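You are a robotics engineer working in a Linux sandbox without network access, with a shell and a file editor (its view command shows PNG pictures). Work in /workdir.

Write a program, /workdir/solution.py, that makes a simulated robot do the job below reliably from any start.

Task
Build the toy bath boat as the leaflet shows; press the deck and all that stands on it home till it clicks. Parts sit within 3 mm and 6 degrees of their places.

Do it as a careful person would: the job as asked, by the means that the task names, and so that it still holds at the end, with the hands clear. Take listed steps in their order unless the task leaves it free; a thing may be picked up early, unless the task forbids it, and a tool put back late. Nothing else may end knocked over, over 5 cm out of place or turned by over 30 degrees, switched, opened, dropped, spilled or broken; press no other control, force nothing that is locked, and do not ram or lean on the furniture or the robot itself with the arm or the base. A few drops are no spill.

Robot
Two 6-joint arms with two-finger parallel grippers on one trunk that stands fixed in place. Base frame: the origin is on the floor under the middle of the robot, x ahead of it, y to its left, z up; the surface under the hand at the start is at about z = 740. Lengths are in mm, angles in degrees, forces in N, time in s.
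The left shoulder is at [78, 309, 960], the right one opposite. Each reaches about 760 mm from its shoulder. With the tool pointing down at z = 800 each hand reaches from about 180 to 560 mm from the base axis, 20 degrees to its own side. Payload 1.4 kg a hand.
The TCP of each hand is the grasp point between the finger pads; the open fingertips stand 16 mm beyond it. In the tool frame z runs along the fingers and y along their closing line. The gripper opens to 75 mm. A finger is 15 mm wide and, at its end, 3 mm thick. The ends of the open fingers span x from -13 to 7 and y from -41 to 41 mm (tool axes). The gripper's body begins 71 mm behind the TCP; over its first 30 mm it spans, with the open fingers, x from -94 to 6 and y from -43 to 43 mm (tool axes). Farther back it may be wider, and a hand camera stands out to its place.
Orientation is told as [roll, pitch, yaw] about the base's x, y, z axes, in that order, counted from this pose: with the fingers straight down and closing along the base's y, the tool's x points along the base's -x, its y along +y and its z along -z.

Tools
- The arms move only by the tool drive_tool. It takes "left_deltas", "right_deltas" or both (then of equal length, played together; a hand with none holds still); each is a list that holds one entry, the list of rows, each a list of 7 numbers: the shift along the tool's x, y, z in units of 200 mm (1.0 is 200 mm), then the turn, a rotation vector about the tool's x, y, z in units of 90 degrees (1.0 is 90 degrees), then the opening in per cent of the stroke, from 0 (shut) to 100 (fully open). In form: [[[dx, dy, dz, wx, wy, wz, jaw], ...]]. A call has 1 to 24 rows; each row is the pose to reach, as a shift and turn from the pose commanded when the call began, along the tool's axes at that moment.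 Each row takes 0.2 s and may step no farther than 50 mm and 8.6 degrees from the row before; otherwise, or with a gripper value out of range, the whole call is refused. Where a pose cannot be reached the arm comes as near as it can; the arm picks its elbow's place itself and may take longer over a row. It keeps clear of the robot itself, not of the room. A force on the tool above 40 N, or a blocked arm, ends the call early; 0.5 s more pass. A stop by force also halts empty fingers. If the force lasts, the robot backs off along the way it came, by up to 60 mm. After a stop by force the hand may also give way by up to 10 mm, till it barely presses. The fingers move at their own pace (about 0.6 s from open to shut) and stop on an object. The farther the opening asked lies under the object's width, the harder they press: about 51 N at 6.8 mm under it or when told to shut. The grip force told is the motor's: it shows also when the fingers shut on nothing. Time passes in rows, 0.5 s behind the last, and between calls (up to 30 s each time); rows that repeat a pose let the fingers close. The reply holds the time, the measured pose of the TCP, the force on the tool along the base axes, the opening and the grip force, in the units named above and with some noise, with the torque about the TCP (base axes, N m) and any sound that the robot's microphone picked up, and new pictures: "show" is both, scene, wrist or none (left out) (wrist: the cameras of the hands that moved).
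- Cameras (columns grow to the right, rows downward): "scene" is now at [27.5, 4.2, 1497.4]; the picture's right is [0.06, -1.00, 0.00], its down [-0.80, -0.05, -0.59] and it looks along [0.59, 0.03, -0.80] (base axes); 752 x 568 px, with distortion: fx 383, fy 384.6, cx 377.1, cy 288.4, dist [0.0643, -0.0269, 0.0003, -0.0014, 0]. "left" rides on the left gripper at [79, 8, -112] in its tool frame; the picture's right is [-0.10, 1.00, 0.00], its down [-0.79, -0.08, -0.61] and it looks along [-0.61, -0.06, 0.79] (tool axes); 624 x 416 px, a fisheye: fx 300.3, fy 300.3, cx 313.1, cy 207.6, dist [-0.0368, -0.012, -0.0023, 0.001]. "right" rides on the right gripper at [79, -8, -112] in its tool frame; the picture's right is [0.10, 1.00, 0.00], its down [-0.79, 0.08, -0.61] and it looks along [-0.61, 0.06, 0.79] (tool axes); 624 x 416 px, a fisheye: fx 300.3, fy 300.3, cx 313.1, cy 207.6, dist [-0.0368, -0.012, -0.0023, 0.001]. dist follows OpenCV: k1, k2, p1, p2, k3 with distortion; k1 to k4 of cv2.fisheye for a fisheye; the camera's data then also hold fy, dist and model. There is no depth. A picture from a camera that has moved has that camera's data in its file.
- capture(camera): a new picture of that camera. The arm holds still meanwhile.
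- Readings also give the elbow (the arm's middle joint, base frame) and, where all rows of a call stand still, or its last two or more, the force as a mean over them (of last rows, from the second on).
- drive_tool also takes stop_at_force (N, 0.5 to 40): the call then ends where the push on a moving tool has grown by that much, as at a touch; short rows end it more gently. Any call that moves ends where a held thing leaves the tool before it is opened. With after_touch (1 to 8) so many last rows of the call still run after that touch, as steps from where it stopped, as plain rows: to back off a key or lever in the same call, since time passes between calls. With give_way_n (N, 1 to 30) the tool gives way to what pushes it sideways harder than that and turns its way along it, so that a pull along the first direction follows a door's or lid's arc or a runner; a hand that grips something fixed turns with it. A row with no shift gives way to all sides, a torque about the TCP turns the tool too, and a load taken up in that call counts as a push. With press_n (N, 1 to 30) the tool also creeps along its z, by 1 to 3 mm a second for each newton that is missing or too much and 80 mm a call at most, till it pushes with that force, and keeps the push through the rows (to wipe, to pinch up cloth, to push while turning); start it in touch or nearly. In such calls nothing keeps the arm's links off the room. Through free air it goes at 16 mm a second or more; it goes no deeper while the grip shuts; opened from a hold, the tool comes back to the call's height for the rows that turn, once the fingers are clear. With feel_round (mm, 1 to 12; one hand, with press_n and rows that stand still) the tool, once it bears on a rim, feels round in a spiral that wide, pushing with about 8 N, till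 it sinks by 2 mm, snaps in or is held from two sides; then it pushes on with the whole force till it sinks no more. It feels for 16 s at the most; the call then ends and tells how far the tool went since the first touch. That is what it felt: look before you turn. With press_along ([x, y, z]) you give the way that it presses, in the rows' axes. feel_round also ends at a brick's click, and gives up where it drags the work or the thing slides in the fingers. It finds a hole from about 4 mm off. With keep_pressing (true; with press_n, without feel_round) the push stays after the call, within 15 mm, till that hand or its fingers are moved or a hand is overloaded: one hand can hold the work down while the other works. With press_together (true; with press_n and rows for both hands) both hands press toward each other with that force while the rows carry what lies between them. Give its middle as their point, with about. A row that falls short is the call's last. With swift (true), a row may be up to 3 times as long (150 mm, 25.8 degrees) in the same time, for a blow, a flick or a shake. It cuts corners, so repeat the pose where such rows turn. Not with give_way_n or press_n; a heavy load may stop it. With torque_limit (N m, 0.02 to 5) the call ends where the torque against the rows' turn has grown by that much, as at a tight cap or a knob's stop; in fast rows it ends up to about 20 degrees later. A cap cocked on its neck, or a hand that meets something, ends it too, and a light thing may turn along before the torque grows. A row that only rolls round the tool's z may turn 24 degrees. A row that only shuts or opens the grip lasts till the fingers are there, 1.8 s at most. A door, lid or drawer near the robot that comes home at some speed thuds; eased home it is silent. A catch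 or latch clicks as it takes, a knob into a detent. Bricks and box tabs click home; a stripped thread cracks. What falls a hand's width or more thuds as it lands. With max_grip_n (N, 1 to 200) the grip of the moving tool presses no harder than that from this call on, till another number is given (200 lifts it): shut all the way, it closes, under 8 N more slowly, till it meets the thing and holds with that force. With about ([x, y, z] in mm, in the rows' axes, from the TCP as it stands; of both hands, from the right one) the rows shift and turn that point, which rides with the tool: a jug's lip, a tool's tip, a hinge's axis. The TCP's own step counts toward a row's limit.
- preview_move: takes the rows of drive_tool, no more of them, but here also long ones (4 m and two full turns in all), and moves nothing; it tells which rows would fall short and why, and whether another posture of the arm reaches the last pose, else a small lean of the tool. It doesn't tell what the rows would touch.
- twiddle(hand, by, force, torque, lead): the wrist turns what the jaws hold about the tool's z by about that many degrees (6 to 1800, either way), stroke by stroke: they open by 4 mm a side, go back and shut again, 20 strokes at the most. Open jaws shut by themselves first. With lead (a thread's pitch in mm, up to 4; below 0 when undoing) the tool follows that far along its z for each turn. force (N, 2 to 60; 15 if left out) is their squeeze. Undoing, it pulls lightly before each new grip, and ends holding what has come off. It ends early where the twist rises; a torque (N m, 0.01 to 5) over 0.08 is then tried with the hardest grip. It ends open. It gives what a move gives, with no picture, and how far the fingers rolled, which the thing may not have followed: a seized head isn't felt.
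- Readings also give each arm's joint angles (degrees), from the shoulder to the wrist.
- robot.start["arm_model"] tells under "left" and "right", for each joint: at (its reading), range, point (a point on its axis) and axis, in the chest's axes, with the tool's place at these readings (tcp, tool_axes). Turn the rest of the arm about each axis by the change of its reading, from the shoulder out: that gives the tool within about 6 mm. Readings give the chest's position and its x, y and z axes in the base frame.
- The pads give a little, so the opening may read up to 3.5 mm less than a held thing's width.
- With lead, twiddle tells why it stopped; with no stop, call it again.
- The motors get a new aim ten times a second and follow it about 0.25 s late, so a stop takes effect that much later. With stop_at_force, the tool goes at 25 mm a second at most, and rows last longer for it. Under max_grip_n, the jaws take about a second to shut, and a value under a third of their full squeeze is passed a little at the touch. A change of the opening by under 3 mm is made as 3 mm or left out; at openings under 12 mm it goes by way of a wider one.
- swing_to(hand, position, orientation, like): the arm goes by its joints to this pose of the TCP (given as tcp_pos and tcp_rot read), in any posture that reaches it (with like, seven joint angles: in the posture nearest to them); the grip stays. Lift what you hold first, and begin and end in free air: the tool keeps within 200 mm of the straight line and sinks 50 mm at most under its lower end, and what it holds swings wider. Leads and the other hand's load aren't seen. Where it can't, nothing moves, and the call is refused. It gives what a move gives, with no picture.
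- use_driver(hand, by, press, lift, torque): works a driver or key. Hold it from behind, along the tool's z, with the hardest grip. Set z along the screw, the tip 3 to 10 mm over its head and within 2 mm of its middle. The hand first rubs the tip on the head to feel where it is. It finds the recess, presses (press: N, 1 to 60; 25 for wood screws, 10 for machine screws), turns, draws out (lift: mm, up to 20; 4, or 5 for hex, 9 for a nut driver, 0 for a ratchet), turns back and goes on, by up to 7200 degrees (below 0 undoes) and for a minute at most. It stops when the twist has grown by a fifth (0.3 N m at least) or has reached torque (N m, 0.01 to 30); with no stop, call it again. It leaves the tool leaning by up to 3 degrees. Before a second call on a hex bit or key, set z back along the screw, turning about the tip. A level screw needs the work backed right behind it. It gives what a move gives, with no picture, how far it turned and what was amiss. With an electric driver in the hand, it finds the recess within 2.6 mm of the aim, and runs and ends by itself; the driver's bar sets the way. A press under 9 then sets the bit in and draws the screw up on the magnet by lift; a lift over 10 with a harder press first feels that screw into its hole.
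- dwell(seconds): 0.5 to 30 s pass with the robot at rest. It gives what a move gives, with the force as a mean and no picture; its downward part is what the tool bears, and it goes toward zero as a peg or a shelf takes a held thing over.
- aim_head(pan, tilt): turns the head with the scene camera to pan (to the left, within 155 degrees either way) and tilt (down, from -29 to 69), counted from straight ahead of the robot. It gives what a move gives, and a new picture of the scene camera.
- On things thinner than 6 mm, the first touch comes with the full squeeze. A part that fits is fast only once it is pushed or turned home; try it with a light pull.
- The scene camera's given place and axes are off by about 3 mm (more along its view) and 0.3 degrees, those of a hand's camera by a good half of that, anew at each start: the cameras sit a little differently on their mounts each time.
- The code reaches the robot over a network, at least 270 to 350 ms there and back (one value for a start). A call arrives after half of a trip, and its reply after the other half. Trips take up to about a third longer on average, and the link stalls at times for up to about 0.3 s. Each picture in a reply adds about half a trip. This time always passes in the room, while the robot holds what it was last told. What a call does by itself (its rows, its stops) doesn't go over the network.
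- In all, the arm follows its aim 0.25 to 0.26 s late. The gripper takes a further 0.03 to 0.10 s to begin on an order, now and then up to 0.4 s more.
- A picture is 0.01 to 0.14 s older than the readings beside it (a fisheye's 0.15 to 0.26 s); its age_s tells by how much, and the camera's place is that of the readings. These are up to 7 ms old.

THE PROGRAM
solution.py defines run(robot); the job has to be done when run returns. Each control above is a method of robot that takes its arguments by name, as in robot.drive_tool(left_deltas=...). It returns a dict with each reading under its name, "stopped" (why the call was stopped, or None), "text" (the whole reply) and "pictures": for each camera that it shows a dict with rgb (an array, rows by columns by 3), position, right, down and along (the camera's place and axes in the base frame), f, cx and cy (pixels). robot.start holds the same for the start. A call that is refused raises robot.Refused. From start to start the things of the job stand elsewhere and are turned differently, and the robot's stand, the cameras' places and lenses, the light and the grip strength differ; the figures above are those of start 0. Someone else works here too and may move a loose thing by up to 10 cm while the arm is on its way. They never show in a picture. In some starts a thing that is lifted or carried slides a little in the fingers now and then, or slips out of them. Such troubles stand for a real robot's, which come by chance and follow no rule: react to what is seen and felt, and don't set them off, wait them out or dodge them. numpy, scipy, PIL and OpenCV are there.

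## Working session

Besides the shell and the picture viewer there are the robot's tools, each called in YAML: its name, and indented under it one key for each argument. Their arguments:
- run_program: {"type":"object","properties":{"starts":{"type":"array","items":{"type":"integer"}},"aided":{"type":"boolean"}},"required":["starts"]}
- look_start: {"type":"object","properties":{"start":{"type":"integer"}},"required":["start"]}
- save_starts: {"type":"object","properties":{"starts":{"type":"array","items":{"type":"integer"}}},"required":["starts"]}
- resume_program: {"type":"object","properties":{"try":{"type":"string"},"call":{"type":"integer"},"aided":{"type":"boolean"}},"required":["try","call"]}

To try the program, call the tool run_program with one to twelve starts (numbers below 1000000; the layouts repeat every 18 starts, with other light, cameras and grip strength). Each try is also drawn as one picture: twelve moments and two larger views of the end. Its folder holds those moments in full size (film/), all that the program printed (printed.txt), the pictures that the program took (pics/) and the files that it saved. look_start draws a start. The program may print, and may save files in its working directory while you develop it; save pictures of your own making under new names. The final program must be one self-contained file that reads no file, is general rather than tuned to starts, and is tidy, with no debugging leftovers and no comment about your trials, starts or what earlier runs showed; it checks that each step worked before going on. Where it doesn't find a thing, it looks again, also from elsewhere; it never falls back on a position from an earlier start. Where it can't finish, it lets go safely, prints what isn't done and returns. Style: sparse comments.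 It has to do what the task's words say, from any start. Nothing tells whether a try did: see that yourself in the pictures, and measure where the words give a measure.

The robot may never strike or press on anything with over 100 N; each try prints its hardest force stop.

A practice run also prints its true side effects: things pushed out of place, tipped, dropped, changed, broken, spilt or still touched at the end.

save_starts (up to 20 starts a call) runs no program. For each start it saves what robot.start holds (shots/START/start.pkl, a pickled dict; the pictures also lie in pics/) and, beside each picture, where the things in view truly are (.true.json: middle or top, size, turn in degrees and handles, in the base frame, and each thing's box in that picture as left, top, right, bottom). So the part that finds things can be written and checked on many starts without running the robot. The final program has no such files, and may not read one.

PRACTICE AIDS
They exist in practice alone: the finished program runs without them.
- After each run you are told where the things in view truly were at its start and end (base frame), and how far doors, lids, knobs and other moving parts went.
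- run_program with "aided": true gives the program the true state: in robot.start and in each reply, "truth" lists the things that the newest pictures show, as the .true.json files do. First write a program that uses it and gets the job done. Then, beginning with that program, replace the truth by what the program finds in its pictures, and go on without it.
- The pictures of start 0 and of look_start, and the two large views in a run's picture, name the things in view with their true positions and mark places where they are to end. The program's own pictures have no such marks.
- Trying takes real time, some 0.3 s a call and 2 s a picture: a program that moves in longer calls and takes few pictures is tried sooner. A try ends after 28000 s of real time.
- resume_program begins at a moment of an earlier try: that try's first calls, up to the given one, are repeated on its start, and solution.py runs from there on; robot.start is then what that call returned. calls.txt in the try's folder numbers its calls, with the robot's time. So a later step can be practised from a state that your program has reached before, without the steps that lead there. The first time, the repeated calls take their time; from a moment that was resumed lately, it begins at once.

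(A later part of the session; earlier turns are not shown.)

```bash
cd /workdir; cat src/j_job.py
```

```text
# ---------------------------------------------------------------- the job

SITES = [(334, y) for y in (0, 50, -50, 100, -100, 150, -150, 200, -200)]
BERTH = np.array([(x, y) for x in range(-115, 116, 10) for y in range(-45, 46, 15)], float)
# How freely a fitted part lies in its place.
PLAY = collections.defaultdict(lambda: spread(0.25, 0.25, 0.3, 0.3, 0.3, 0.5), {
    "ballast": spread(0.7, 0.7, 0.3, 0.3, 0.3, 2), "axle": spread(0.8, 1.5, 0.3, 0.3, 8, 1.5), "ring": spread(0.6, 0.6, 0.3, 0.5, 0.5, 1),
    "mast": spread(0.25, 0.25, 0.3, 0.5, 0.5, 0.5), "pennant": spread(0.25, 0.25, 0.3, 0.5, 0.5, 4)})
# How far off its place a part is set in each try at fitting it.
TRIES = ((0, 0), (0, 0), (0, 1.2), (0, -1.2), (1.2, 0), (-1.2, 0))
# The heights over their places at which the paddle wheels pass the hull's rim, and the deck passes between them.
NARROWS = {"axle": 38.0, "deck": 16.0}
# By how many mm the arm seems lower than it is for each newton that it presses with.
GIVE = 0.15


class Job:
    def __init__(self, robot):
        self.rig = Rig(robot)
        self.planner = Planner(self.rig)
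        self.scout = Scout(self.rig, self.planner)
        self.fitted, self.unclicked, self.site, self.shaken, self.balks = {}, {}, None, False, 0

    def seat(self, name):
        return self.fitted[STEPS[name].on].T @ pose(STEPS[name].place)

    def berth(self):
        """The strip of table that the boat and the fingers beside it need."""
        return apply(self.rig.hull.T if self.fitted else self.site, np.c_[BERTH, np.zeros(len(BERTH))])[:, :2]

    def prepare(self):
        """Finds the table's sides, the parts and, from how each hand's camera sees them, the errors of the arms."""
        rig = self.rig
        for arm in rig.arms:
            rig.calibrate_mount(arm)
        rig.note(rig.robot.aim_head(pan=0, tilt=56))
        view = self.scout.overview()
        self.planner.sides = table_side(view, 1), table_side(view, -1)
        for arm in rig.arms:
            rig.look(arm)
            rig.travel(arm, pose((330, 250 * arm.side, 930), TOOL_DOWN))
            rig.look(arm)

    def sight(self, arm, part):
        """Checks that a part is where expected; each alarm about it lowers what it takes to believe so."""
        self.rig.look(arm)
        if self.rig.belied(part, SEEN / (1 + part.alarms / 3)):
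            part.alarms += 1
            if part.state == "loose":
                part.frame.loosen(on_table(8, 4))
            raise Setback(f"the {part.kind} is not where it was")

    def approach(self, arm, T, tolerance, **how):
        if self.rig.settle(arm, T, tolerance, **how) > 9 or self.rig.leaning:
            raise Setback(f"something is in the {arm.name} hand's way")

    def pick(self, part, move):
        rig, arm, g = self.rig, move.arm, move.grasp
        grazing = g.pad in CORNERS

        def tool(height):
            return shifted(part.T @ g.T, UP * height)

        arm.jaw = max(move.opening, 50)
        rig.travel(arm, tool(HOVER))
        part.frame.loosen(on_table(1.0, 1.5))
        self.sight(arm, part)
        arm.jaw = move.opening
        rig.glide(arm, tool(18))
        self.approach(arm, tool(18), 1.5, tries=2)
        part.frame.loosen(on_table(0.7, 1.0))
        self.sight(arm, part)
        part.fumbled.append(tool(0))
        rig.glide(arm, tool(4 if grazing else 1.5), 6)
        self.approach(arm, tool(3 if grazing else 0), 0.8, height=0.8)
        if grazing:
            rig.lower(arm, tool(-1.5))
        before = part.T
        rig.set_jaws(arm, 0.0, GENTLE if grazing else FIRM)
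        if not -5 < arm.width - g.hold.width < 2:
            rig.set_jaws(arm, move.opening)
            raise Setback(f"the jaws missed the {part.kind}")
        part.fumbled.clear()
        inside, round_hold = inv(g.T), g.hold.axis is None
        A, play = lever(inside[:3, 3] - g.pad), spread(2, 0.3, 2, 0.7, 2.5, 0.7)
        play[3:, 3:] += np.outer(inside[:3, 2], inside[:3, 2]) * np.radians(8 * round_hold) ** 2
        part.frame.reset(inside, A @ play @ A.T, arm.hand)
        part.state, part.grasp, part.origin, arm.load = "held", g, apply(before, part.shape.middle), part
        rig.belief.tie(part.frame, before, spread(2.5, 2.5, 0.3, 0.6, 0.6, 3 if round_hold else 6))
        rig.match(rig.view(arm))
        rig.lift(arm)

    def put(self, part, move, wary=True):
        rig, arm = self.rig, move.arm

        def tool(height):
            return shifted(move.goal, UP * height) @ inv(part.frame.T)

        rig.travel(arm, tool(25))
        rig.look(arm)
        rig.glide(arm, tool(4), 6)
        rig.settle(arm, tool(2.5), 1.5, part.shape.radius, tries=4)
        rig.lower(arm, tool(-2))
        if wary and (arm.hand.T - tool(0))[2, 3] > 5:
            raise Setback(f"something is in the way under the {part.kind}")
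        self.let_go(arm, move.release)

    def let_go(self, arm, opening):
        rig, part = self.rig, arm.load
        rig.set_jaws(arm, opening)
        arm.load = None
        part.lay(resting(part.shape, part.shape.toppled(part.T[:3, :3]), part.middle), 1.5, 3)
        rig.lift(arm)
        rig.look(arm)

    def carry(self, part, move):
        self.pick(part, move)
        self.put(part, move)

    def drag(self, part, arm, T, stroke):
        rig, touch = self.rig, inv(part.T) @ T
        arm.jaw = OPEN
        rig.travel(arm, shifted(T, UP * HOVER))
        self.sight(arm, part)
        rig.glide(arm, shifted(part.T @ touch, UP * 8), 6)
        rig.settle(arm, shifted(part.T @ touch, UP * 5), 1.5, 60, tries=4)
        rig.lower(arm, shifted(part.T @ touch, -UP * 3))
        start, lead = arm.hand.T, np.r_[0, 0, arm.aim[2, 3] - arm.reading[2, 3] - 3]
        rig.drive(arm, [shifted(arm.as_read(step), lead) for step in [start] + between(start, shifted(start, stroke), 3, 5)])
        rig.lift(arm)
        part.state = "lost"
        self.scout.overview()
        if part.state == "lost":
            raise Setback(f"the {part.kind} is out of sight")

    def stage(self, part, seat):
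        """Brings a part a step nearer to standing upright within easy reach."""
        planner, berth = self.planner, self.berth()
        part.tried.append(part.T)
        move = planner.staging(part, seat, berth)
        if move:
            return self.carry(part, move)
        inward = min(((arm.foot - part.middle)[:2] for arm in self.rig.arms), key=np.linalg.norm)
        pull = np.linalg.norm(inward) > 480 and planner.pull(part)
        if pull:
            return self.drag(part, *pull)
        lane = part.middle[:2] + np.linspace((0, 0), unit(inward) * max(0, np.linalg.norm(inward) - 480), 20)
        gaps = {other: distance_from(lane, other) - part.shape.radius for other in planner.others(part)
                if other.state == "loose" and other not in (self.rig.board, *self.fitted.values())}
        for other in sorted((other for other in gaps if gaps[other] < 100), key=gaps.get)[:3]:
            self.scout.inspect(other)
            move = planner.staging(other, seat, np.r_[berth, part.middle[:2] + BERTH, lane])
            if move:
                return self.carry(other, move)
        raise Setback(f"there is no way to take the {part.kind}")

    def moor(self):
        """Sets the hull down where both arms can work on it, bow toward the robot."""
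        rig = self.rig
        self.scout.inspect(self.scout.find("ballast")[0])
        hull = self.scout.find("hull")[0]
        for site in SITES:
            self.site = pose((*site, TABLE), rot("z", 180))
            if rig.board.state == "lost" or distance_from(self.berth(), rig.board) > 45:
                break
        for part in self.planner.others(hull):
            for _ in range(3):
                if part is not rig.board and part.state == "loose" and distance_from(self.berth(), part) < 20:
                    self.scout.inspect(part)
                    self.stage(part, self.site @ pose((0, 0, 60)))
        for _ in range(8):
            self.scout.inspect(hull)
            if hull.upright and np.linalg.norm(apply(hull.T - self.site, hull.shape.extremes), axis=1).max() < 15:
                self.fitted["hull"] = hull
                return
            move = self.planner.transfer(hull, self.site[None], np.zeros(1))
            if move and hull.origin is None:
                move = cheaper(move, self.planner.staging(hull, self.site, self.berth()[:0]))
            if move:
                self.carry(hull, move)
            else:
                self.stage(hull, self.site)
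        raise Setback("the hull does not get to its place")

    def push_home(self, arm, step, height):
        """Presses harder and harder, until a click at the most; tells whether the part went down."""
        rig, snaps, lowest = self.rig, self.rig.snaps, np.inf
        with contextlib.suppress(Setback):
            rig.lower(arm, shifted(arm.hand.T, -UP * (max(height(), 0) + 1.5)))
            for force in (6, 12, 18, 24, 30, 35) if step.clicks else (4, 8):
                lowest = min(lowest, height() + GIVE * abs(arm.force[2]))
                if rig.snaps > snaps or lowest > (step.entry + 4 if force <= 12 else max(5.0, step.entry - 2.5)):
                    break
                rig.press(arm, force)
        down = height() + GIVE * abs(arm.force[2]) < 2.5
        with contextlib.suppress(Setback):
            rig.press(arm, 1.0)
        return down or rig.snaps > snaps

    def regrip(self, arm, seat, opening):
        """Lets a part right itself in its seat, and takes it higher up, where the fingertips bear on nothing."""
        rig, part = self.rig, arm.load
        there = pose(part.T[:3, 3], seat[:3, :3])
        rig.set_jaws(arm, opening)
        rig.regain(arm)
        with contextlib.suppress(Setback):
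            rig.settle(arm, shifted(there @ part.grasp.T, UP * 2.5), 0.8, height=0.8)
        rig.set_jaws(arm, 0.0)
        part.frame.reset(inv(arm.hand.T) @ there, spread(1.5, 0.3, 1.5, 0.7, 2, 0.7), arm.hand)

    def withdraw(self, arm, height, clear):
        """Draws a part that has not gone home out again, and tells whether it came; a boat that comes along is set back."""
        rig, low = self.rig, arm.reading
        if height() > 3.5:
            rig.lift(arm, clear - height())
            return True
        with contextlib.suppress(Setback):
            rig.lift(arm, clear - height())
            x, P = rig.belief.x.copy(), rig.belief.P.copy()
            rig.look(arm)
            if not rig.belied(rig.hull) and height() > clear / 2:
                return True
            rig.belief.x, rig.belief.P = x, P
            rig.drive(arm, [low], 6)
        return False

    def fit(self, name, part, move):
        rig, arm, step = self.rig, move.arm, STEPS[name]
        alike = inv(self.seat(name)) @ move.goal

        def tool(height, x=0.0, y=0.0):
            return self.seat(name) @ pose((x, y, height)) @ alike @ inv(part.frame.T)

        def height():
            return (inv(self.seat(name)) @ part.T)[2, 3]

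        def unclicked():
            return step.clicks and rig.snaps - rig.pops <= catches

        def goes_home():
            for last in (False, False, True):
                if not self.push_home(arm, step, height):
                    return False
                if unclicked() and not last:
                    self.regrip(arm, self.seat(name) @ alike, move.release)
                if not unclicked():
                    return True
            return False

        # The deck hides the hull from the hand that carries it, except from the side.
        asides, top = (55, -55) if name == "deck" else (0,), NARROWS.get(name, step.entry)
        rig.travel(arm, tool(top + 24, 0, asides[0]))
        catches = rig.snaps - rig.pops
        for x, y in TRIES:
            rig.hull.frame.loosen(on_table(1.0, 0.7))
            for aside in asides:
                rig.glide(arm, tool(top + 24, 0, aside))
                self.sight(arm, rig.hull)
            rig.glide(arm, tool(top + 20))
            rig.glide(arm, tool(top + 5), 6)
            rig.settle(arm, tool(top + 4), 1.0, tries=3)
            self.sight(arm, part)
            if name in NARROWS:
                wheels = self.fitted["axle"].frame.T[1, 3] if name == "deck" else 0.0
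                rig.settle(arm, tool(top + 2.5, 0, wheels + y), 0.7, 45)
                rig.lower(arm, tool(step.entry + 3.5, 0, wheels / 2 + y))
                self.sight(arm, part)
            if height() < step.entry + 6 or name not in NARROWS:
                rig.settle(arm, tool(step.entry + 2.5, x, y), 0.5, max(25, part.shape.radius / 2), 1.0, 10)
                if goes_home():
                    break
            if not self.withdraw(arm, height, top + 24):
                break
        else:
            raise Setback(f"the {name} does not go home")
        rig.set_jaws(arm, move.release)
        arm.load = None
        self.unclicked[name] = unclicked()
        part.frame.reset(pose(step.place), PLAY[part.kind], self.fitted[step.on].frame)
        part.state, self.fitted[name] = "fitted", part
        rig.hull.frame.loosen(on_table(1.5, 1.0))
        rig.lift(arm)
        rig.look(arm)
        if self.scout.misses(part):
            self.fitted.pop(name).lose()
            raise Setback(f"the {name} has not stayed in its place")

    def add(self, name):
        """Takes a step of the leaflet."""
        if name in self.fitted:
            return
        parts = self.scout.find(STEPS[name].kind)
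        if self.rig.hull.state == "lost":
            self.scout.find("hull")
        part = min(parts, key=lambda part: np.linalg.norm(part.middle - self.rig.hull.middle))
        for _ in range(8):
            self.scout.inspect(part)
            move = part.upright and self.planner.fitting(part, self.seat(name))
            if move:
                self.pick(part, move)
                return self.fit(name, part, move)
            self.stage(part, self.seat(name))
        raise Setback(f"the {name} does not come to stand within reach")

    def free_hands(self):
        """Sets down what a hand still holds, at the third try right where it is, and takes both hands off the work."""
        rig = self.rig
        for arm in rig.arms:
            part = arm.load
            if part and arm.width < part.grasp.hold.width - 4.5:
                part.lose()
                arm.load = None
            if not arm.parked:
                rig.lift(arm, 25)
            self.balks += bool(arm.load)
            if arm.load and self.balks > 2:
                with contextlib.suppress(Setback):
                    rig.lower(arm, shifted(resting(part.shape, part.T[:3, :3], part.middle) @ inv(part.frame.T), -UP * 2))
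                self.let_go(arm, arm.width + 12)
            elif arm.load:
                R = part.shape.toppled(part.T[:3, :3])
                _, release, goal = self.planner.put_down(arm, part, part.grasp, *self.planner.places(part, R, self.berth()))
                if not release:
                    release, goal = part.grasp.hold.width + 7, resting(part.shape, R, part.origin)
                self.put(part, Move(arm, part.grasp, release, release, goal), wary=False)
            rig.park(arm)
        self.balks = 0

    def attempt(self, action, *arguments):
        """Tries a few times; after any trouble the hands are freed first."""
        for _ in range(6):
            try:
                if self.shaken:
                    self.free_hands()
                self.shaken = False
                action(*arguments)
                return True
            except Exception as trouble:
                print(f"{type(trouble).__name__}: {trouble}")
                self.shaken = True
        return False


def run(robot):
    job = Job(robot)
    if job.attempt(job.prepare) and job.attempt(job.moor):
        for name in STEPS:
            if not job.attempt(job.add, name):
                break
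    job.attempt(job.free_hands)
    undone = [name for name in STEPS if name not in job.fitted or job.unclicked[name]]
    print("Not home: " + ", ".join(undone) if undone else "The boat is built.")
```

```bash
cd /workdir; cat src/f_find.py src/i_scout.py
```

```text
# ---------------------------------------------------------------- finding parts

Sighting = collections.namedtuple("Sighting", "score T")
FOUND = 0.3
NARROWEST = 290.0
OPPONENTS = np.array([[1, -1, 0] / np.sqrt(2), [1, 1, -2] / np.sqrt(6)], np.float32).T


def hue_and_saturation(rgb):
    c = rgb @ OPPONENTS
    return np.degrees(np.arctan2(c[..., 1], c[..., 0])), np.linalg.norm(c, axis=-1) / (rgb.mean(-1) + 0.1)


def likeness(relative):
    """For each paint, on faces that look up and on those that don't, how much each pixel is like it, from -1 to 1."""
    hue, saturation = hue_and_saturation(relative)
    light, grey = relative.mean(-1), ramp(saturation, 0.3, 0.16)
    bright, dark = grey * ramp(light, 1.03, 1.2), ramp(light, 0.8, 0.52)
    maps = {}
    for paint, colour in COLOURS.items():
        own_hue, own_saturation = hue_and_saturation(np.array(colour))
        maps[paint] = [ramp(saturation / (own_saturation + 1e-6), 0.15, 0.6) * ramp(np.abs(wrap(hue - own_hue)), 24, 12)] * 2
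    maps["table"] = [grey * ramp(light, 0.4, 0.55) * ramp(light, 1.3, 1.15)] * 2
    maps["white"] = [bright, (bright + grey * ramp(light, 0.5, 0.7)) / 2]
    maps["steel"] = [0.65 * grey * ramp(light, 0.75, 0.95), grey * ramp(light, 0.95, 0.75) * ramp(light, 0.3, 0.45)]
    maps["black"], maps["glass"] = [grey * dark] * 2, [0.5 + dark / 2] * 2
    return [(2 * m - 1).astype(np.float32) for paint in PAINTS for m in maps[paint]]


def grid(centre, stride, half):
    steps = np.arange(-half, half + 1) * stride
    return (np.stack(np.meshgrid(steps, steps), -1) + centre).astype(np.float32)


def sample(image, uv):
    return cv2.remap(image.astype(np.float32), uv, None, cv2.INTER_LINEAR)


def beside(template, stride):
    """How many pixels each cell of a template lies outside its shape."""
    return cv2.distanceTransform((template < 0).astype(np.uint8), cv2.DIST_L2, 3) * stride


def table_side(view, side):
    """How far the table reaches to one side: up to the first step in colour that runs all along it."""
    ys = np.arange(NARROWEST, 700.0, 5.0)
    X = np.stack(np.broadcast_arrays(np.arange(280.0, 760.0, 8.0)[:, None], side * ys, TABLE), -1)
    colours = np.log(sample(view.image, view.project(X).astype(np.float32)) + 0.02)
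    steps = np.percentile(np.linalg.norm(colours[:, 4:] - colours[:, :-4], axis=2), 20, axis=0)
    return ys[2:-2][steps > 0.08].min(initial=ys[-1])


class Finder:
    """Finds a part in what the known ones leave unexplained of a picture: first by its colours, then by its edges."""

    def __init__(self, view, known, kind, shape):
        self.view, self.known, self.kind, self.shape = copy.copy(view), known, kind, shape
        self.view.frame = Frame(view.frame.world())
        uv = np.stack(np.meshgrid(np.arange(0, view.size[0], 2), np.arange(0, view.size[1], 2)), -1).reshape(-1, 2) + 0.5
        X = view.on_level(uv, TABLE)
        depth, paint, _ = view.cast(known, uv)
        self.table = self._mask((X[:, 0] > 205) & (np.hypot(X[:, 0] - 60, np.abs(X[:, 1]) - 300) < 830) & (np.abs(X[:, 1]) < 760), 0)
        self.free = ~self._mask(np.isfinite(view.cast(view.blockers, uv)[0]) | ~view.shows(uv), 4)
        self.relative = view.image / self._bare_table(self.free & self.table & ~self._mask(np.isfinite(depth), 2))
        maps = likeness(self.relative)
        for k in np.unique(paint[np.isfinite(depth)]):
            explained = (np.maximum(maps[2 * k], maps[2 * k + 1]) > -0.7) | (self.relative.mean(-1) < 0.3)
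            self.free &= ~(self._mask(paint == k, 2 if view.lens.fisheye else 1) & explained)
        self.maps = [m * self.free for m in maps]

    def _mask(self, cells, grow):
        mask = cv2.resize(cells.reshape(self.view.size[1] // 2, -1).astype(np.uint8), tuple(self.view.size), interpolation=cv2.INTER_NEAREST)
        return cv2.dilate(mask, np.ones((2 * grow + 1,) * 2, np.uint8)) > 0

    def _bare_table(self, clear):
        """The picture as it would be with nothing on the table: its light, shade and tint."""
        image, clear = self.view.image[::4, ::4], clear[::4, ::4]
        bare = np.ones_like(image)
        for blur, tolerance in ((25, 0.45), (14, 0.25), (8, 0.14)):
            relative = image / bare
            weight = (clear & (np.abs(relative.mean(-1) - 1) < tolerance) & (hue_and_saturation(relative)[1] < 0.13)).astype(np.float32)
            total = cv2.GaussianBlur(image * weight[..., None], (0, 0), blur) + 0.02 * bare
            bare = total / (cv2.GaussianBlur(weight, (0, 0), blur)[..., None] + 0.02)
        return cv2.resize(bare, tuple(self.view.size))

    def _scale(self, X):
        return self.view.lens.f[0] / np.linalg.norm(X - self.view.frame.base[:3, 3]) * (1 if self.view.lens.fisheye else 1.1)

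    def _render(self, T, rays):
        """Which of the maps each ray should agree with (-1 beside the shape), and the surface's normal."""
        eye = inv(T) @ self.view.frame.base
        depth, paint, normal = self.shape.cast(eye[:3, 3], rays.reshape(-1, 3) @ eye[:3, :3].T)
        normal = normal @ T[:3, :3].T
        return np.where(np.isfinite(depth), 2 * paint + (normal[:, 2] < 0.6), -1).reshape(rays.shape[:2]), normal.reshape(rays.shape)

    def _patch(self, T, cells):
        """A grid of pixels round the shape, and its step."""
        middle = apply(T, self.shape.middle)
        radius = self.shape.radius * self._scale(middle)
        stride = max(radius / cells, 0.6)
        return grid(self.view.project(middle), stride, int((1.3 * radius + 6) / stride)), stride

    def _sharp_spots(self):
        """Where the bare table is broken by edges too sharp for shadows."""
        light = cv2.GaussianBlur(self.relative.mean(-1), (0, 0), 0.8)
        slope = np.hypot(cv2.Sobel(light, -1, 1, 0), cv2.Sobel(light, -1, 0, 1)) / 8 / cv2.GaussianBlur(light, (0, 0), 6)
        marks = (slope > 0.04) & (cv2.erode(self.free.astype(np.uint8), np.ones((7, 7), np.uint8)) > 0)
        marks = cv2.morphologyEx(marks.astype(np.uint8), cv2.MORPH_CLOSE, np.ones((9, 9) if self.view.lens.fisheye else (3, 3), np.uint8))
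        return cv2.morphologyEx(marks, cv2.MORPH_OPEN, np.ones((3, 3), np.uint8)) > 0

    def seeds(self):
        """The middles of the patches that have the part's main colour and about its size."""
        paint = self.shape.paints[np.argmax(self.shape.balls[:, 3] * (self.shape.paints != STEEL))]
        marks = (self._sharp_spots() if paint == STEEL else self.maps[2 * paint] > 0.1) & self.table
        _, _, stats, centres = cv2.connectedComponentsWithStats(marks.astype(np.uint8))
        seeds = []
        for (_, _, width, height, area), centre in zip(stats[1:], centres[1:]):
            scale = self._scale(self.view.on_level(centre, TABLE + 10))
            share, span = area / scale ** 2 / self.shape.area, np.hypot(width, height) / scale / (2.4 * self.shape.radius)
            if 0.07 < share < 3.5 and area > 5:
                seeds.append((abs(np.log(share / (1.1 if paint == STEEL else 0.7))) + 1.5 * max(0.0, np.log(span)), centre))
        return [centre for _, centre in sorted(seeds, key=lambda seed: seed[0])[:16]]

    def slide(self, turns, centre, cells, play):
        """For each way of lying, the place near a pixel where the shape covers most of its colours; the best first."""
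        shape, view = self.shape, self.view
        radius = shape.radius * self._scale(view.on_level(centre, TABLE + 10))
        stride = max(radius / cells, 0.8)
        half, play = int(1.3 * radius / stride) + 1, int(play * radius / stride) + 2
        rays, window = view.lens.rays(grid(centre, stride, half)), grid(centre, stride, half + play)
        maps = functools.lru_cache(None)(lambda k: sample(cv2.blur(self.maps[k], (int(stride) // 2 * 2 + 1,) * 2), window))
        results = []
        for R in turns:
            level = apply(resting(shape, R, np.zeros(2)), shape.middle)[2]
            template = self._render(resting(shape, R, view.on_level(centre, level)), rays)[0]
            total = sum(cv2.matchTemplate(maps(k), (template == k).astype(np.float32), cv2.TM_CCORR) for k in np.unique(template) if k >= 0)
            if np.ndim(total):
                v, u = np.unravel_index(total.argmax(), total.shape)
                results.append(Sighting(total.max(), resting(shape, R, view.on_level(centre + (np.array([u, v]) - play) * stride, level))))
        return sorted(results, key=lambda sighting: -sighting.score)

    def refine(self, T, reach=0):
        """Fits the edges from a rough pose, and rates the result by them, by its colours and by the bare table round it."""
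        probe = Part(self.kind, Belief())
        probe.shape, belief = self.shape, probe.frame.belief
        probe.lay(T, 4 + reach / 2, 8)
        outline, prior = Outline(self.view, probe, self.known), belief.x.copy()
        if reach and len(outline.points) >= 4:
            belief.slide([(outline, outline.search(reach, 1.0)[0])], prior)
        outline = belief.fit([(self.view, probe)], self.known, (4, 2.5, 2) if self.view.lens.fisheye else (2, 1.5), prior)[0][0]
        uv, stride = self._patch(probe.T, 35)
        template, free = self._render(probe.T, self.view.lens.rays(uv))[0], sample(self.free, uv) > 0.9
        inside, distance = (template >= 0) & free, beside(template, stride)
        rim = (distance > 1.5) & (distance < 3.5 + stride + self._scale(probe.middle)) & free
        shadow = self.kind == "ballast" and any(clearance(self.shape, probe.T, other.shape, other.T, 0) < -2 for other in self.known)
        if inside.sum() <= 0.3 * (template >= 0).sum() or shadow:
            return Sighting(0.0, probe.T)
        fill = sum(sample(self.maps[k], uv)[inside & (template == k)].sum() for k in np.unique(template[inside])) / inside.sum()
        bare = sample(self.maps[0], uv)[rim].sum() / (rim.sum() + 1e-6)
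        return Sighting(outline.support(0.7) * ramp(fill, -0.5, 0.5) * (0.25 + 0.75 * ramp(bare, -0.4, 0.8)), probe.T)

    def on_peg(self, T):
        """Rates a mast on a peg of the board; where its thin shaft hardly shows, its pale foot on the wood does."""
        foot = self.view.project(apply(T, [[(0, 0, z) for z in range(4, 14, 3)]])).astype(np.float32)
        colour = sample(self.relative, foot).mean((0, 1))
        before_wood = (self.view.cast(self.view.blockers + self.known, foot[0])[1] == WOOD).all()
        pale = before_wood * ramp(hue_and_saturation(colour)[1], 0.32, 0.18) * ramp(colour.mean(), 0.5, 0.65)
        return max(self.refine(T, 6), Sighting(1.2 * FOUND * pale, T), key=lambda sighting: sighting.score)

    def identify(self, centre, ways):
        """The poses that the part may have near a pixel."""
        symmetry, turns = KINDS[self.kind].symmetry, []
        for R in ways:
            period = 360 if abs(R[2, 2]) < 0.99 else 360 // symmetry if symmetry else 1
            turns += [rot("z", a) @ R for a in range(0, period, 10)]
        rough, chosen = self.slide(turns, centre, 13, 0.9), []
        for score, T in rough:
            if len(chosen) < 5 and score > 0.75 * rough[0].score and all(apart(self.kind, T, other) > 25 for other in chosen):
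                chosen.append(T)
        for spins in ((-8, -4, 0, 4, 8), (-2, -1, 0, 1, 2)):
            closer = [self.slide([rot("z", a) @ T[:3, :3] for a in spins], self.view.project(apply(T, self.shape.middle)), 28, 0.2) for T in chosen]
            chosen = [found[0].T for found in closer if found]
        return [self.refine(T) for T in chosen] + (self.by_edges(centre, turns) if self.kind == "ballast" else [])

    def by_edges(self, centre, turns):
        """Steel has hardly a colour of its own; its edges tell better how it lies."""
        spot = self.view.on_level(centre, TABLE + 10)
        scale, guesses = self._scale(spot), [resting(self.shape, R, spot) for R in turns]
        guesses.sort(key=lambda T: -Outline(self.view, Body(self.shape, Frame(T)), self.known).search(14 * scale, max(1, round(scale)))[1])
        return [self.refine(T, 14 * scale) for T in guesses[:4]]

    def decide(self, sightings, expected=None):
        """The best of rival poses; one that is turned as expected gives way only to a clearly better one."""
        best = max(sightings, key=lambda sighting: sighting.score, default=Sighting(0.0, None))
        rivals = [best] + [s for s in sightings if s.score > 0.7 * best.score and apart(self.kind, s.T, best.T) > 25
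                           and np.linalg.norm(apply(s.T - best.T, self.shape.middle)) < self.shape.radius / 2]
        if len(rivals) < 2:
            return best
        favour = [0.7 if expected is not None and apart(self.kind, rival.T, expected) < 25 else 1.0 for rival in rivals]
        return rivals[np.argmin(self.misfits(rivals) * favour)]

    def misfits(self, rivals):
        """How badly each pose explains the pixels where the poses differ, under the light that suits it best."""
        uv, stride = self._patch(rivals[0].T, 70)
        rays, seen = self.view.lens.rays(uv), sample(self.relative, uv)
        drawn = [self._render(rival.T, rays) for rival in rivals]
        near = (np.min([beside(template, stride) for template, _ in drawn], 0) < 5) & (sample(self.free, uv) > 0.9)
        plain, models = np.dstack([np.ones(near.shape), (uv - uv.mean((0, 1))) / np.ptp(uv[..., 0])]), []
        for template, normal in drawn:
            terms = [(template // 2 == paint)[..., None] * np.dstack([plain, normal, normal[..., 2] ** 2]) for paint in np.unique(self.shape.paints)]
            terms.append((template < 0)[..., None] * np.dstack([plain, np.exp(-beside(template, stride) / 4)]))
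            terms = cv2.GaussianBlur(np.dstack(terms).astype(np.float32), (0, 0), 1.1 / stride)[near]
            models.append(terms @ np.linalg.solve(terms.T @ terms + 0.05 * np.eye(terms.shape[1]), terms.T @ seen[near]))
        weight = np.var(models, 0).sum(1)
        return np.array([((model - seen[near]) ** 2).sum(1) @ weight / rival.score for model, rival in zip(models, rivals)])


# ---------------------------------------------------------------- keeping track of the parts

SEARCH_ORDER = ("hull", "deck", "board", "mast", "cabin", "axle", "wheelhouse", "roof", "stack", "ring", "pennant", "beacon", "bollard", "ballast")
SWEEP = [(x, y, TABLE) for x, ys in ((620, (420, 140, -140, -420)), (370, (-520, -260, 0, 260, 520))) for y in ys]


class Scout:
    def __init__(self, rig, planner):
        self.rig, self.planner, self.mirages = rig, planner, []

    def finder(self, view, part):
        solids = [(apply(inv(part.T) @ other.T, points), paint) for other in self.rig.carried(part) for points, paint in other.shape.solids]
        return Finder(view, self.rig.known, part.kind, Shape(solids) if len(solids) > len(part.shape.solids) else part.shape)

    def sightings(self, finder, part, pixel):
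        """The poses that a part may have near a pixel; the mast stands on its board until it is first taken."""
        board, pegged = self.rig.board, part.kind == "mast" and part.origin is None
        found = finder.identify(pixel, part.ways) if pixel is not None and (part.fallen or not pegged) else []
        if part.kind == "mast" and (part.fallen or pegged) and board.state != "lost":
            found += [finder.on_peg(board.T @ pose(peg)) for peg in MAST_PEGS]
        return found

    def gather(self, view):
        """Looks in a picture for the parts that are lost."""
        rig = self.rig
        for part in sorted((part for part in rig.parts if part.state == "lost"), key=lambda part: SEARCH_ORDER.index(part.kind)):
            finder = self.finder(view, part)
            sightings = [finder.decide(self.sightings(finder, part, seed)) for seed in finder.seeds() or [None]]

            def merit(sighting):
                return sighting.score / 2 ** sum(kind == part.kind and np.linalg.norm(sighting.T[:3, 3] - p) < 30 for kind, p in self.mirages)

            best = max((sighting for sighting in sightings if sighting.score and merit(sighting) > FOUND), key=merit, default=None)
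            if best:
                part.lay(best.T, 8, 6)
                rig.match(view, [part])

    def overview(self):
        """With the arms aside, checks from above that the parts are where they are thought to be, and looks for those that aren't."""
        rig = self.rig
        for arm in rig.arms:
            rig.park(arm)
        view, loose = rig.view(), [part for part in rig.known if part.state == "loose"]
        x, P = rig.belief.x.copy(), rig.belief.P.copy()
        for part in loose:
            part.frame.loosen(on_table(1.5, 2))
        rig.match(view)
        rig.belief.x, rig.belief.P = x, P
        for part in loose:
            if rig.belied(part, 0.2 if part.kind in ("ballast", "mast") else 0.4):
                part.state = "lost"
        for part in loose:
            if part.kind == "mast" and rig.board.state == "lost" and part.T[2, 3] > TABLE + 5:
                part.state = "lost"
        self.gather(view)
        return view

    def find(self, kind):
        """The loose parts of a kind; where the head sees none, the hands' cameras search the table."""
        rig = self.rig
        self.overview()
        for spot in SWEEP * 2 + [None]:
            parts = [part for part in rig.known if part.kind == kind and part.state == "loose"]
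            if parts:
                return parts
            for arm, T in itertools.islice(self.planner.lookouts(np.array(spot), 110), 1) if spot else ():
                arm.jaw = OPEN
                rig.travel(arm, T)
                self.gather(rig.look(arm))
            if spot == SWEEP[-1]:
                self.mirages.clear()
                for part in rig.parts:
                    part.fallen |= part.state == "lost"
        raise Setback(f"no {kind} is in sight")

    def review(self, view, part):
        """Finds a part afresh in a close picture, near where it is thought to be."""
        before, middle = part.T, part.middle
        part.state = "lost"
        finder = self.finder(view, part)
        part.state = "loose"
        guesses = [before, pose(middle, rot("z", 180)) @ pose(-middle) @ before]
        return finder.decide([finder.refine(guess, 10) for guess in guesses] + self.sightings(finder, part, view.project(middle)), before)

    def inspect(self, part):
        """Makes sure from close by where a part is and which way round."""
        rig = self.rig
        for arm, T in itertools.islice(self.planner.lookouts(part.middle, part.shape.radius, rig.carried(part) + [rig.board]), 2):
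            arm.jaw = OPEN
            rig.travel(arm, T)
            part.state = "lost"
            view = rig.look(arm)
            score, seen = self.review(view, part)
            if score > FOUND:
                if apart(part.kind, seen, part.T) < 4 and np.linalg.norm(apply(seen, part.shape.middle) - part.middle) < 6:
                    part.frame.loosen(on_table(1.5, 2))
                else:
                    part.lay(seen, 8, 6)
                return rig.match(view, [part])
        self.mirages.append((part.kind, part.T[:3, 3]))
        part.state = "lost"
        raise Setback(f"the {part.kind} is not where it seemed")

    def misses(self, part):
        """Whether the boat is seen without a part that was fitted on it, in the last picture and from two other sides."""
        rig = self.rig
        lookouts = itertools.islice(self.planner.lookouts(part.middle, part.shape.radius, rig.carried(rig.hull)), 2)
        while rig.belied(part) and not rig.belied(rig.hull):
            arm, T = next(lookouts, (None, None))
            if not arm:
                return True
            rig.travel(arm, T)
            rig.look(arm)
        return False
```

```bash
cd /workdir; cat src/h_plan.py src/e_parts.py
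```

```text
# ---------------------------------------------------------------- planning

# A move of one part: the arm, its grasp, how far the jaws open at either end, where the part goes and what that costs.
Move = collections.namedtuple("Move", "arm grasp opening release goal cost", defaults=[0.0])
DETOUR = 1.5
SPOTS = np.array([(x, y) for x in range(270, 500, 40) for y in range(-400, 401, 40)], float)
# A part that is let go leaning this much still comes to stand.
ASLANT = [rot(axis, degrees) for axis in "xy" for degrees in (8, -8)]


def slant(T):
    """What tool poses cost for leaning, above all sideways."""
    return 2 * (1 + T[..., 2, 2]) + 12 * T[..., 2, 1] ** 2


def lowest(arm, T, width):
    """How high over the table the hand is at one or many poses; its body counts as lower than its fingertips."""
    points = arm.shape(width).extremes
    return (T[..., 2, :3] @ points.T + T[..., 2, 3:] - np.where(points[:, 2] < -20, 5.0, 0.0)).min(-1) - TABLE


def distance_from(spots, part):
    """How near a part comes to any of these spots on the table."""
    return np.linalg.norm(spots[:, None] - apply(part.T, part.shape.probes[::5])[:, :2], axis=2).min()


def unlikeness(part, places, T):
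    """How far many poses of a part are from one, a turn by 15 degrees counting as 55 mm."""
    return np.linalg.norm((places - T)[:, :3] @ np.r_[part.shape.middle, 1], axis=1) + 150 * np.linalg.norm((places - T)[:, :3, :3], axis=(1, 2))


def shunned(part, T):
    """What tool poses cost for being turned like one in which a hand has failed to take the part."""
    return sum(2.0 * (np.linalg.norm((T - failed)[..., :3, :3], axis=(-2, -1)) < 0.5) for failed in part.fumbled)


def cheaper(direct, roundabout):
    return roundabout if not direct or roundabout and roundabout.cost + DETOUR < direct.cost else direct


class Planner:
    def __init__(self, rig):
        self.rig, self.sides = rig, (NARROWEST, NARROWEST)

    def others(self, part):
        carried = self.rig.carried(part)
        return [other for other in self.rig.known if other not in carried]

    def opening(self, arm, part, place, g, extras=(12.0, 7.0)):
        """How far the jaws can be open round a part lying at place, on the way down and up; None if there is no room."""
        T, grazing = place @ g.T, g.pad in CORNERS
        way = [shifted(T, UP * up) for up in (0, 10, 22, HOVER)]
        if not arm.reaches(T, way[2]) or clearance(arm.shape(g.hold.width + 2.5), T, part.shape, place, 1.0) < 0.1:
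            return None
        for extra in (6.0,) if grazing else extras:
            width = min(g.hold.width + extra, OPEN)
            if (lowest(arm, T, width) > (-1.0 if grazing else 0.2)
                    and all(clearance(arm.shape(width), step, part.shape, place, 1.0) > 0.3 for step in way)
                    and all(self.rig.room(arm, step, 2.0, width, without=self.rig.carried(part)) > 0.9 for step in way)):
                return width
        return None

    def seatings(self, part, seat):
        """The ways in which a hand may hold a part in its place on the boat; those that leave room to let go, if any do."""
        ways = [(g.cost + arm.strain(seat @ g.T), arm, g) for arm in self.rig.arms for g in fitting_grasps(part.kind)]
        ways = [Move(arm, g, None, self.opening(arm, part, seat, g, (8.0, 5.0)), seat, cost) for cost, arm, g in ways if np.isfinite(cost)]
        return [way for way in ways if way.release] or ways

    def fitting(self, part, seat):
        """The move that takes an upright part straight to its place on the boat, or None."""
        options = []
        for way in self.seatings(part, seat):
            for alike in likenesses(part.kind) if way.release else ():
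                g = way.grasp._replace(T=alike @ way.grasp.T)
                cost = way.cost + way.arm.strain(part.T @ g.T) + shunned(part, part.T @ g.T)
                options.append(way._replace(grasp=g, goal=seat @ inv(alike), cost=cost))
        for move in sorted(options, key=lambda move: move.cost):
            opening = np.isfinite(move.cost) and self.opening(move.arm, part, part.T, move.grasp)
            if opening:
                return move._replace(opening=opening)
        return None

    def fitting_strain(self, part, places, seat):
        """For many upright places of a part, what its best grasp for the boat would cost there."""
        best = np.full(len(places), np.inf)
        for way in self.seatings(part, seat):
            for alike in likenesses(part.kind)[::1 if KINDS[part.kind].symmetry else 3]:
                best = np.minimum(best, way.cost + way.arm.strain(places @ (alike @ way.grasp.T), 12))
        return best

    def shared_grasps(self, arm, part, *places):
        """What each grasp costs for keeping clear of the table with the part lying in all these ways."""
        _, Ts, costs = all_grasps(part.kind)
        for place in places:
            costs = costs + np.where(lowest(arm, place @ Ts, 14) < -1, np.inf, slant(place @ Ts))
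        return costs

    def righting_strain(self, part, places):
        """For many places of a part lying one way, what the best grasp that could stand it up would cost there."""
        grasps, best = all_grasps(part.kind)[0], np.full(len(places), np.inf)
        for arm in self.rig.arms:
            costs = np.min([self.shared_grasps(arm, part, places[0], resting(part.shape, R, np.zeros(2))) + 3 * (R[2, 2] < 1)
                            for R in [np.eye(3)] + ASLANT], 0)
            usable = (k for k in np.argsort(costs)[:min(300, np.isfinite(costs).sum())]
                      if clearance(arm.shape(grasps[k].hold.width + 2.5), grasps[k].T, part.shape, np.eye(4), 1.0) > 0.1)
            for k in itertools.islice(usable, 12):
                best = np.minimum(best, costs[k] + arm.strain(places @ grasps[k].T))
        return best

    def places(self, part, R, keep_off):
        """Resting poses at the free spots of the table, turned every way about the vertical, and what they cost."""
        taken = np.concatenate([apply(other.T, other.shape.probes[::5])[:, :2] for other in self.others(part)] + [keep_off])
        inland = np.minimum(self.sides[0] - SPOTS[:, 1], self.sides[1] + SPOTS[:, 1]) - 20
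        room = np.minimum(np.linalg.norm(SPOTS[:, None] - taken, axis=2).min(1), inland) - part.shape.radius
        costs = np.maximum(0, 1 - room / 90) * 2 + np.linalg.norm(SPOTS - part.middle[:2], axis=1) / 400
        free = np.flatnonzero(room > min(25, np.sort(room)[-8]))
        free = free[np.argsort(costs[free])[:45]]
        turns = [resting(part.shape, rot("z", a) @ R, np.zeros(2)) for a in range(0, 360, 15)]
        places = np.array([shifted(T, np.r_[spot, 0]) for spot in SPOTS[free] for T in turns])
        tried = sum(unlikeness(part, places, T) < 70 for T in part.tried)
        return places, np.repeat(costs[free], len(turns)) + 3.0 * tried

    def put_down(self, arm, part, g, places, costs):
        """The cheapest of these resting poses for a part in a grasp: its cost, the jaws' opening there and the pose."""
        costs = costs + arm.strain(places @ g.T)
        for k in np.argsort(costs)[:6]:
            if np.isfinite(costs[k]) and all(clearance(part.shape, places[k], other.shape, other.T, 12) >= 12 for other in self.others(part)):
                release = self.opening(arm, part, places[k], g)
                if release:
                    return costs[k], release, places[k]
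        return np.inf, None, None

    def transfer(self, part, places, costs):
        """The cheapest move that takes a part to one of these resting poses, or None."""
        places, costs = places[np.isfinite(costs)], costs[np.isfinite(costs)]
        if not len(places):
            return None
        grasps, Ts, _ = all_grasps(part.kind)
        options = []
        for arm in self.rig.arms:
            cost = self.shared_grasps(arm, part, part.T, places[0]) + arm.strain(part.T @ Ts) + shunned(part, part.T @ Ts)
            options += [(cost[k], arm, grasps[k]) for k in np.flatnonzero(np.isfinite(cost))]
        least, best, tested = np.inf, None, 0
        for cost, arm, g in sorted(options, key=lambda option: option[0]):
            if cost + costs.min() >= least or tested > (40 if best else 400):
                break
            if cost + (costs + arm.strain(places @ g.T)).min() < least:
                opening, tested = self.opening(arm, part, part.T, g), tested + 1
                total, release, goal = self.put_down(arm, part, g, places, cost + costs) if opening else (np.inf, None, None)
                if total < least:
                    least, best = total, Move(arm, g, opening, release, goal, total)
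        return best

    def standing(self, part, seat, keep_off):
        """The cheapest move that stands a part up within easy reach, or None."""
        strain = self.fitting_strain(part, self.places(part, np.eye(3), keep_off)[0], seat)
        for R in [np.eye(3)] + ASLANT * (not part.upright):
            places, costs = self.places(part, R, keep_off)
            move = self.transfer(part, places, costs + strain + 3 * (R[2, 2] < 1))
            if move:
                return move
        return None

    def sequel(self, part, place, seat, keep_off):
        """What it would cost to stand a part up from another place."""
        base, part.frame.base = part.frame.base, place @ inv(part.T) @ part.frame.base
        move = self.standing(part, seat, keep_off)
        part.frame.base = base
        return move.cost if move else 25.0

    def shifting(self, part, seat, keep_off):
        """The cheapest move that lays a part where it can well be stood up, with the cost of both; or None."""
        moves = []
        for R in sorted(rests(part.kind), key=lambda R: angle(R[2], part.T[2, :3]))[:1 if part.upright else None]:
            places, costs = self.places(part, R, keep_off)
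            hoped = self.righting_strain(part, places)
            while len(moves) < 8 and (move := self.transfer(part, places, costs + hoped)):
                distance = unlikeness(part, places, move.goal)
                excess = self.sequel(part, move.goal, seat, keep_off) - hoped[distance.argmin()]
                moves.append(move._replace(cost=move.cost + excess))
                if excess < 2.5:
                    return min(moves, key=lambda move: move.cost)
                costs = costs + 4.0 * (distance < 90)
        return min(moves, key=lambda move: move.cost, default=None)

    def staging(self, part, seat, keep_off):
        move = self.standing(part, seat, keep_off)
        if move and (part.upright or move.cost < 4 + DETOUR):
            return move
        return cheaper(move, self.shifting(part, seat, keep_off))

    def pull(self, part):
        """How to draw a part nearer with the back of a finger laid on it: the arm, the tool's pose there and the stroke."""
        probes, options = apply(part.T, part.shape.probes), []
        top = probes[:, 2].max()

        def room(shift):
            return min((clearance(part.shape, shifted(part.T, shift), other.shape, other.T, 7.0) for other in self.others(part)), default=7.0)

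        for arm in self.rig.arms:
            out, hand = unit((part.middle - arm.foot) * [1, 1, 0]), arm.shape(OPEN)
            lane = next((mm for mm in range(9, 100, 9) if room(-out * mm) < room(0) - 1), 100)
            tipping = probes[probes @ out < (probes @ out).min() + 0.45 * (probes[:, 2] - TABLE)]
            for lean, roll, swing, beyond in itertools.product((72, 66, 58, 48), (90, -90), (0, 12, -12), (40, 28, 20, 15, 11, 7)):
                R = rot("z", heading(out) + swing) @ rot("y", -lean) @ TOOL_DOWN @ rot("z", roll)
                tip = np.array([0.4, -np.sign(R[2, 1]) * (OPEN / 2 + 3), FINGERTIP])
                T = pose(np.r_[(part.middle + out * beyond)[:2], top + 14] - R @ tip, R)
                if not arm.reaches(shifted(T, out * 2)):
                    continue
                while (drop := clearance(hand, T, part.shape, part.T, 8.0)) > 0.3 and lowest(arm, T, OPEN) > 0:
                    T = shifted(T, -UP * max(drop, 0.5))
                if lowest(arm, T, OPEN) < 1 or hand.distance(apply(inv(T), tipping), 2.0) < 1:
                    continue
                # The stroke ends before a part that rolls gets to the fingertip.
                way = [shifted(T, UP * 20)] + [shifted(T, -out * mm) for mm in range(0, min(lane, 2 * beyond + 5, max(41, int(part.shape.radius))), 9)]
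                way = list(itertools.takewhile(lambda step: arm.reaches(step) and self.rig.room(arm, step, 4.0, OPEN, without=[part]) > 3, way))
                if len(way) > 3:
                    cost = lean / 24 + abs(swing) / 20 - min(beyond, 16) / 5 - len(way) / 4 + arm.strain(T) / 3
                    options.append((cost, arm, T, (way[-1] - T)[:3, 3]))
        return min(options, key=lambda option: option[0])[1:] if options else None

    def lookouts(self, point, radius=0.0, without=()):
        """Poses from which a hand's camera has a point close and clear before it, the best first, each from another side."""
        options, sights = [], []
        for arm, swing, lean, back in itertools.product(self.rig.arms, (0, -40, 40), (-15, 0, 15, 30, 45), (0, 45, 90, 150)):
            R = rot("z", heading(point - arm.foot) + swing) @ rot("y", -lean) @ TOOL_DOWN
            T = pose(point - R[:, 2] * (70 + 0.7 * radius + back), R)
            cost = arm.strain(T) + abs(swing) / 60 + abs(lean) / 40 + back / 40 + 1.0 * arm.parked
            if np.isfinite(cost) and lowest(arm, T, OPEN) > 35:
                options.append((cost, arm, T))
        for _, arm, T in sorted(options, key=lambda option: option[0]):
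            eye = apply(T, arm.mount.T[:3, 3])
            line = np.linspace(point, eye, 40)
            hidden = any(part.shape.distance(apply(inv(part.T), line), 12) < 12 for part in self.rig.known if part not in without)
            if not hidden and all(angle(eye - point, sight) > 18 for sight in sights) and arm.reaches(T) and self.rig.room(arm, T, 20, OPEN) > 19:
                sights.append(eye - point)
                yield arm, T


# ---------------------------------------------------------------- the parts and their places

X_AXIS, Y_AXIS = np.eye(3)[:2]
DEEP, SHORT = (0.0, 0.0, 5.5), (0.4, 0.0, 10.5)
# Points on the pads that may meet a hold, with what they cost; with the pads' very corners, a finger may graze the table.
CORNERS = ((4.9, 0.0, 14.0), (-4.7, 0.0, 13.4))
PAD_POINTS = {DEEP: 0.0, SHORT: 0.4, (3.2, 0.0, 12.0): 1.2, (-3.5, 0.0, 11.5): 1.2, (0.4, 0.0, 13.0): 2.5, CORNERS[0]: 5.0, CORNERS[1]: 5.0}

# A hold: its middle, the line the jaws close along (None round the part's z), its width and what it costs.
Hold = collections.namedtuple("Hold", "middle axis width cost")
# A kind of part: how many turns about z look alike (0: all), its pad point for fitting, and its holds, that for fitting first.
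Kind = collections.namedtuple("Kind", "symmetry pad holds")
KINDS = {
    "hull": Kind(1, DEEP, [Hold((x, 0, 30), Y_AXIS, 58, abs(x) / 60) for x in (0, -40, 32, -80)] + [Hold((-100.8, 0, 33), X_AXIS, 3, 3)]),
    "ballast": Kind(2, SHORT, [Hold((0, 0, 13.5), Y_AXIS, 22, 0), Hold((0, 0, 11), X_AXIS, 40, 0.3)]),
    "axle": Kind(2, SHORT, [Hold((0, y, 0), X_AXIS, 5, 0) for y in (8, -8, 0)] + [Hold((0, y, 12), Y_AXIS, 14, 2) for y in (38, -38)]),
    "deck": Kind(1, SHORT, [Hold((-12, 0, 18.8), Y_AXIS, 28.4, 0), Hold((-10, 0, 10), Y_AXIS, 58, 0.2), Hold((-17.1, 0, 18.4), X_AXIS, 66.4, 0.8),
                            Hold((-79.5, 0, 28), None, 11.4, 4)]),
    "bollard": Kind(0, DEEP, [Hold((0, 0, 13), None, 15, 0)]),
    "ring": Kind(0, SHORT, [Hold((0, 0, 6.6), None, 32, 0)]),
    "cabin": Kind(1, DEEP, [Hold((0, 0, 22), Y_AXIS, 40, 0), Hold((24.2, 0, 33.5), X_AXIS, 15.8, 2), Hold((-4.1, 0, 33.5), None, 9.8, 4)]),
    "stack": Kind(0, DEEP, [Hold((0, 0, 35), None, 18, 0.5), Hold((0, 0, 24), None, 18, 0), Hold((0, 0, 6), None, 18, 1.5)]),
    "wheelhouse": Kind(1, DEEP, [Hold((0, 0, 19), Y_AXIS, 36, 0), Hold((0, 0, 17), X_AXIS, 26, 0), Hold((0, 0, 16), UP, 32, 3)]),
    "roof": Kind(2, SHORT, [Hold((0, 0, 6.6), Y_AXIS, 44, 0), Hold((0, 0, 6.6), X_AXIS, 30, 0), Hold((0, 0, 16), None, 5.6, 3)]),
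    "beacon": Kind(0, SHORT, [Hold((0, 0, 8.3), None, 15, 0)]),
    "mast": Kind(0, DEEP, [Hold((0, 0, 46), None, 9.4, 0)]),
    "pennant": Kind(1, DEEP, [Hold((0, 0, 14), None, 12, 0), Hold((0, 0, 10.5), UP, 21, 0)]),
    "board": Kind(2, None, []),
}

REVERSIBLE = ("ballast", "axle", "ring")
APT_TO_LIE = ("stack", "wheelhouse", "pennant")
MAST_PEGS = ((-40.5, 0, 9.8), (40.5, 0, 9.8))

# A step of the leaflet: the part, the step it stands on, its place there, the height at which it first meets that, whether it clicks.
Step = collections.namedtuple("Step", "kind on place entry clicks")
STEPS = {
    "ballast": Step("ballast", "hull", (28.2, 0, 3.6), 6.0, False),
    "axle": Step("axle", "hull", (-14.1, 0, 28.9), 13.6, False),
    "deck": Step("deck", "hull", (0, 0, 32.7), 8.0, True),
    "port bollard": Step("bollard", "deck", (42.2, 16.1, 12.8), 6.6, True),
    "starboard bollard": Step("bollard", "deck", (42.2, -16.1, 12.8), 6.6, True),
    "lower ring": Step("ring", "deck", (-79.5, 0, 12.8), 20.8, False),
    "upper ring": Step("ring", "deck", (-79.5, 0, 21.9), 11.7, False),
    "cabin": Step("cabin", "deck", (-17.1, 0, 12.8), 8.0, True),
    "aft stack": Step("stack", "cabin", (-28.2, 0, 28.1), 8.0, True),
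    "fore stack": Step("stack", "cabin", (-4.1, 0, 28.1), 8.0, True),
    "wheelhouse": Step("wheelhouse", "cabin", (24.2, 0, 28.1), 7.7, True),
    "roof": Step("roof", "wheelhouse", (0, 0, 25.9), 6.1, True),
    "beacon": Step("beacon", "roof", (0, 0, 10.8), 8.2, True),
    "mast": Step("mast", "deck", (72.4, 0, 12.8), 10.6, True),
    "pennant": Step("pennant", "mast", (0, 0, 80.4), 9.6, True),
}

# A grasp: the tool's pose in the part's axes, and the hold it uses.
Grasp = collections.namedtuple("Grasp", "T hold pad cost")


def grasp(hold, closing, approach, pad, cost=0.0):
    R = np.c_[np.cross(closing, approach), closing, approach]
    return Grasp(pose(hold.middle - R @ pad, R), hold, pad, cost + hold.cost)


def likenesses(kind):
    n = KINDS[kind].symmetry or 24
    return [pose(R=rot("z", 360 * k / n)) for k in range(n)]


def apart(kind, A, B):
    """By how many degrees two poses of a part differ in looks."""
    R = A[:3, :3].T @ B[:3, :3]
    if not KINDS[kind].symmetry:
        return angle(R[2], UP)
    return min(np.degrees(np.linalg.norm(rotvec(R @ alike[:3, :3]))) for alike in likenesses(kind))


@functools.lru_cache(maxsize=None)
def fitting_grasps(kind):
    """Grasps from straight above with the jaws across the boat (along it for the axle), in the axes of the part's place."""
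    _, pad, holds = KINDS[kind]
    if kind == "axle":
        return [grasp(hold, s * X_AXIS, -UP, pad) for hold, s in zip(holds, (1, -1))]
    turns = (0, 180, 45, -45) if kind in ("ring", "stack") else (0, 180)
    return [grasp(holds[0], rot("z", a) @ -Y_AXIS, -UP, pad, abs(a) % 180 / 150) for a in turns]


@functools.lru_cache(maxsize=None)
def all_grasps(kind):
    grasps = []
    for hold in KINDS[kind].holds:
        lines = [rot("z", a) @ X_AXIS for a in np.arange(0, 360, 7.5)] if hold.axis is None else [hold.axis, -hold.axis]
        for closing in lines:
            for a in np.radians(np.arange(0, 360, 5)):
                approach = turn(closing * a) @ (X_AXIS if closing[2] else -UP)
                grasps += [grasp(hold, closing, approach, pad, cost) for pad, cost in PAD_POINTS.items()]
    return grasps, np.array([g.T for g in grasps]), np.array([g.cost for g in grasps])


@functools.lru_cache(maxsize=None)
def rests(kind):
    """The ways in which a part can lie on the table, upright first."""
    found = []
    for down in [-UP] + [s * axis for axis in (X_AXIS, Y_AXIS) for s in (-1, 1)] + [UP]:
        R = SHAPES[kind].toppled(aligning(down, -UP))
        alike = [T[:3, :3] @ R[2] * s for T in likenesses(kind) for s in ((1, -1) if kind in REVERSIBLE else (1,))]
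        if all(angle(up, other[2]) > 25 for up in alike for other in found):
            found.append(R)
    return found


def resting(shape, R, xy):
    """The pose in which a shape so turned lies on the table with its middle over xy."""
    return pose(np.r_[xy[:2] - (R @ shape.middle)[:2], TABLE - (shape.extremes @ R[2]).min()], R)


def on_table(mm, degrees):
    return spread(mm, mm, 0.1, 0.1, 0.1, degrees)


class Part(Body):
    """A thing of the job; its state is lost, loose, held or fitted."""

    def __init__(self, kind, belief):
        super().__init__(SHAPES[kind], Frame(np.eye(4), None, belief, belief.grow(on_table(1, 1))))
        self.kind, self.state, self.fallen, self.edges, self.alarms = kind, "lost", False, 0.0, 0
        self.tried, self.fumbled = [], []
        self.support = self.grasp = self.origin = None

    @property
    def T(self):
        return self.frame.world()

    @property
    def middle(self):
        return apply(self.T, self.shape.middle)

    @property
    def upright(self):
        return self.T[2, 2] > 0.95 or self.kind == "axle" and abs(self.T[2, 1]) < 0.2

    @property
    def ways(self):
        return rests(self.kind)[:None if self.fallen or self.kind in APT_TO_LIE else 1]

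    def lay(self, T, mm, degrees):
        A = lever(-T[:3, :3] @ self.shape.middle)
        self.frame.reset(T, A @ on_table(mm, degrees) @ A.T)
        self.state = "loose"

    def lose(self):
        """The part has fallen, and may lie anywhere and on any side."""
        self.lay(self.T, 10, 10)
        self.state, self.fallen = "lost", True
```

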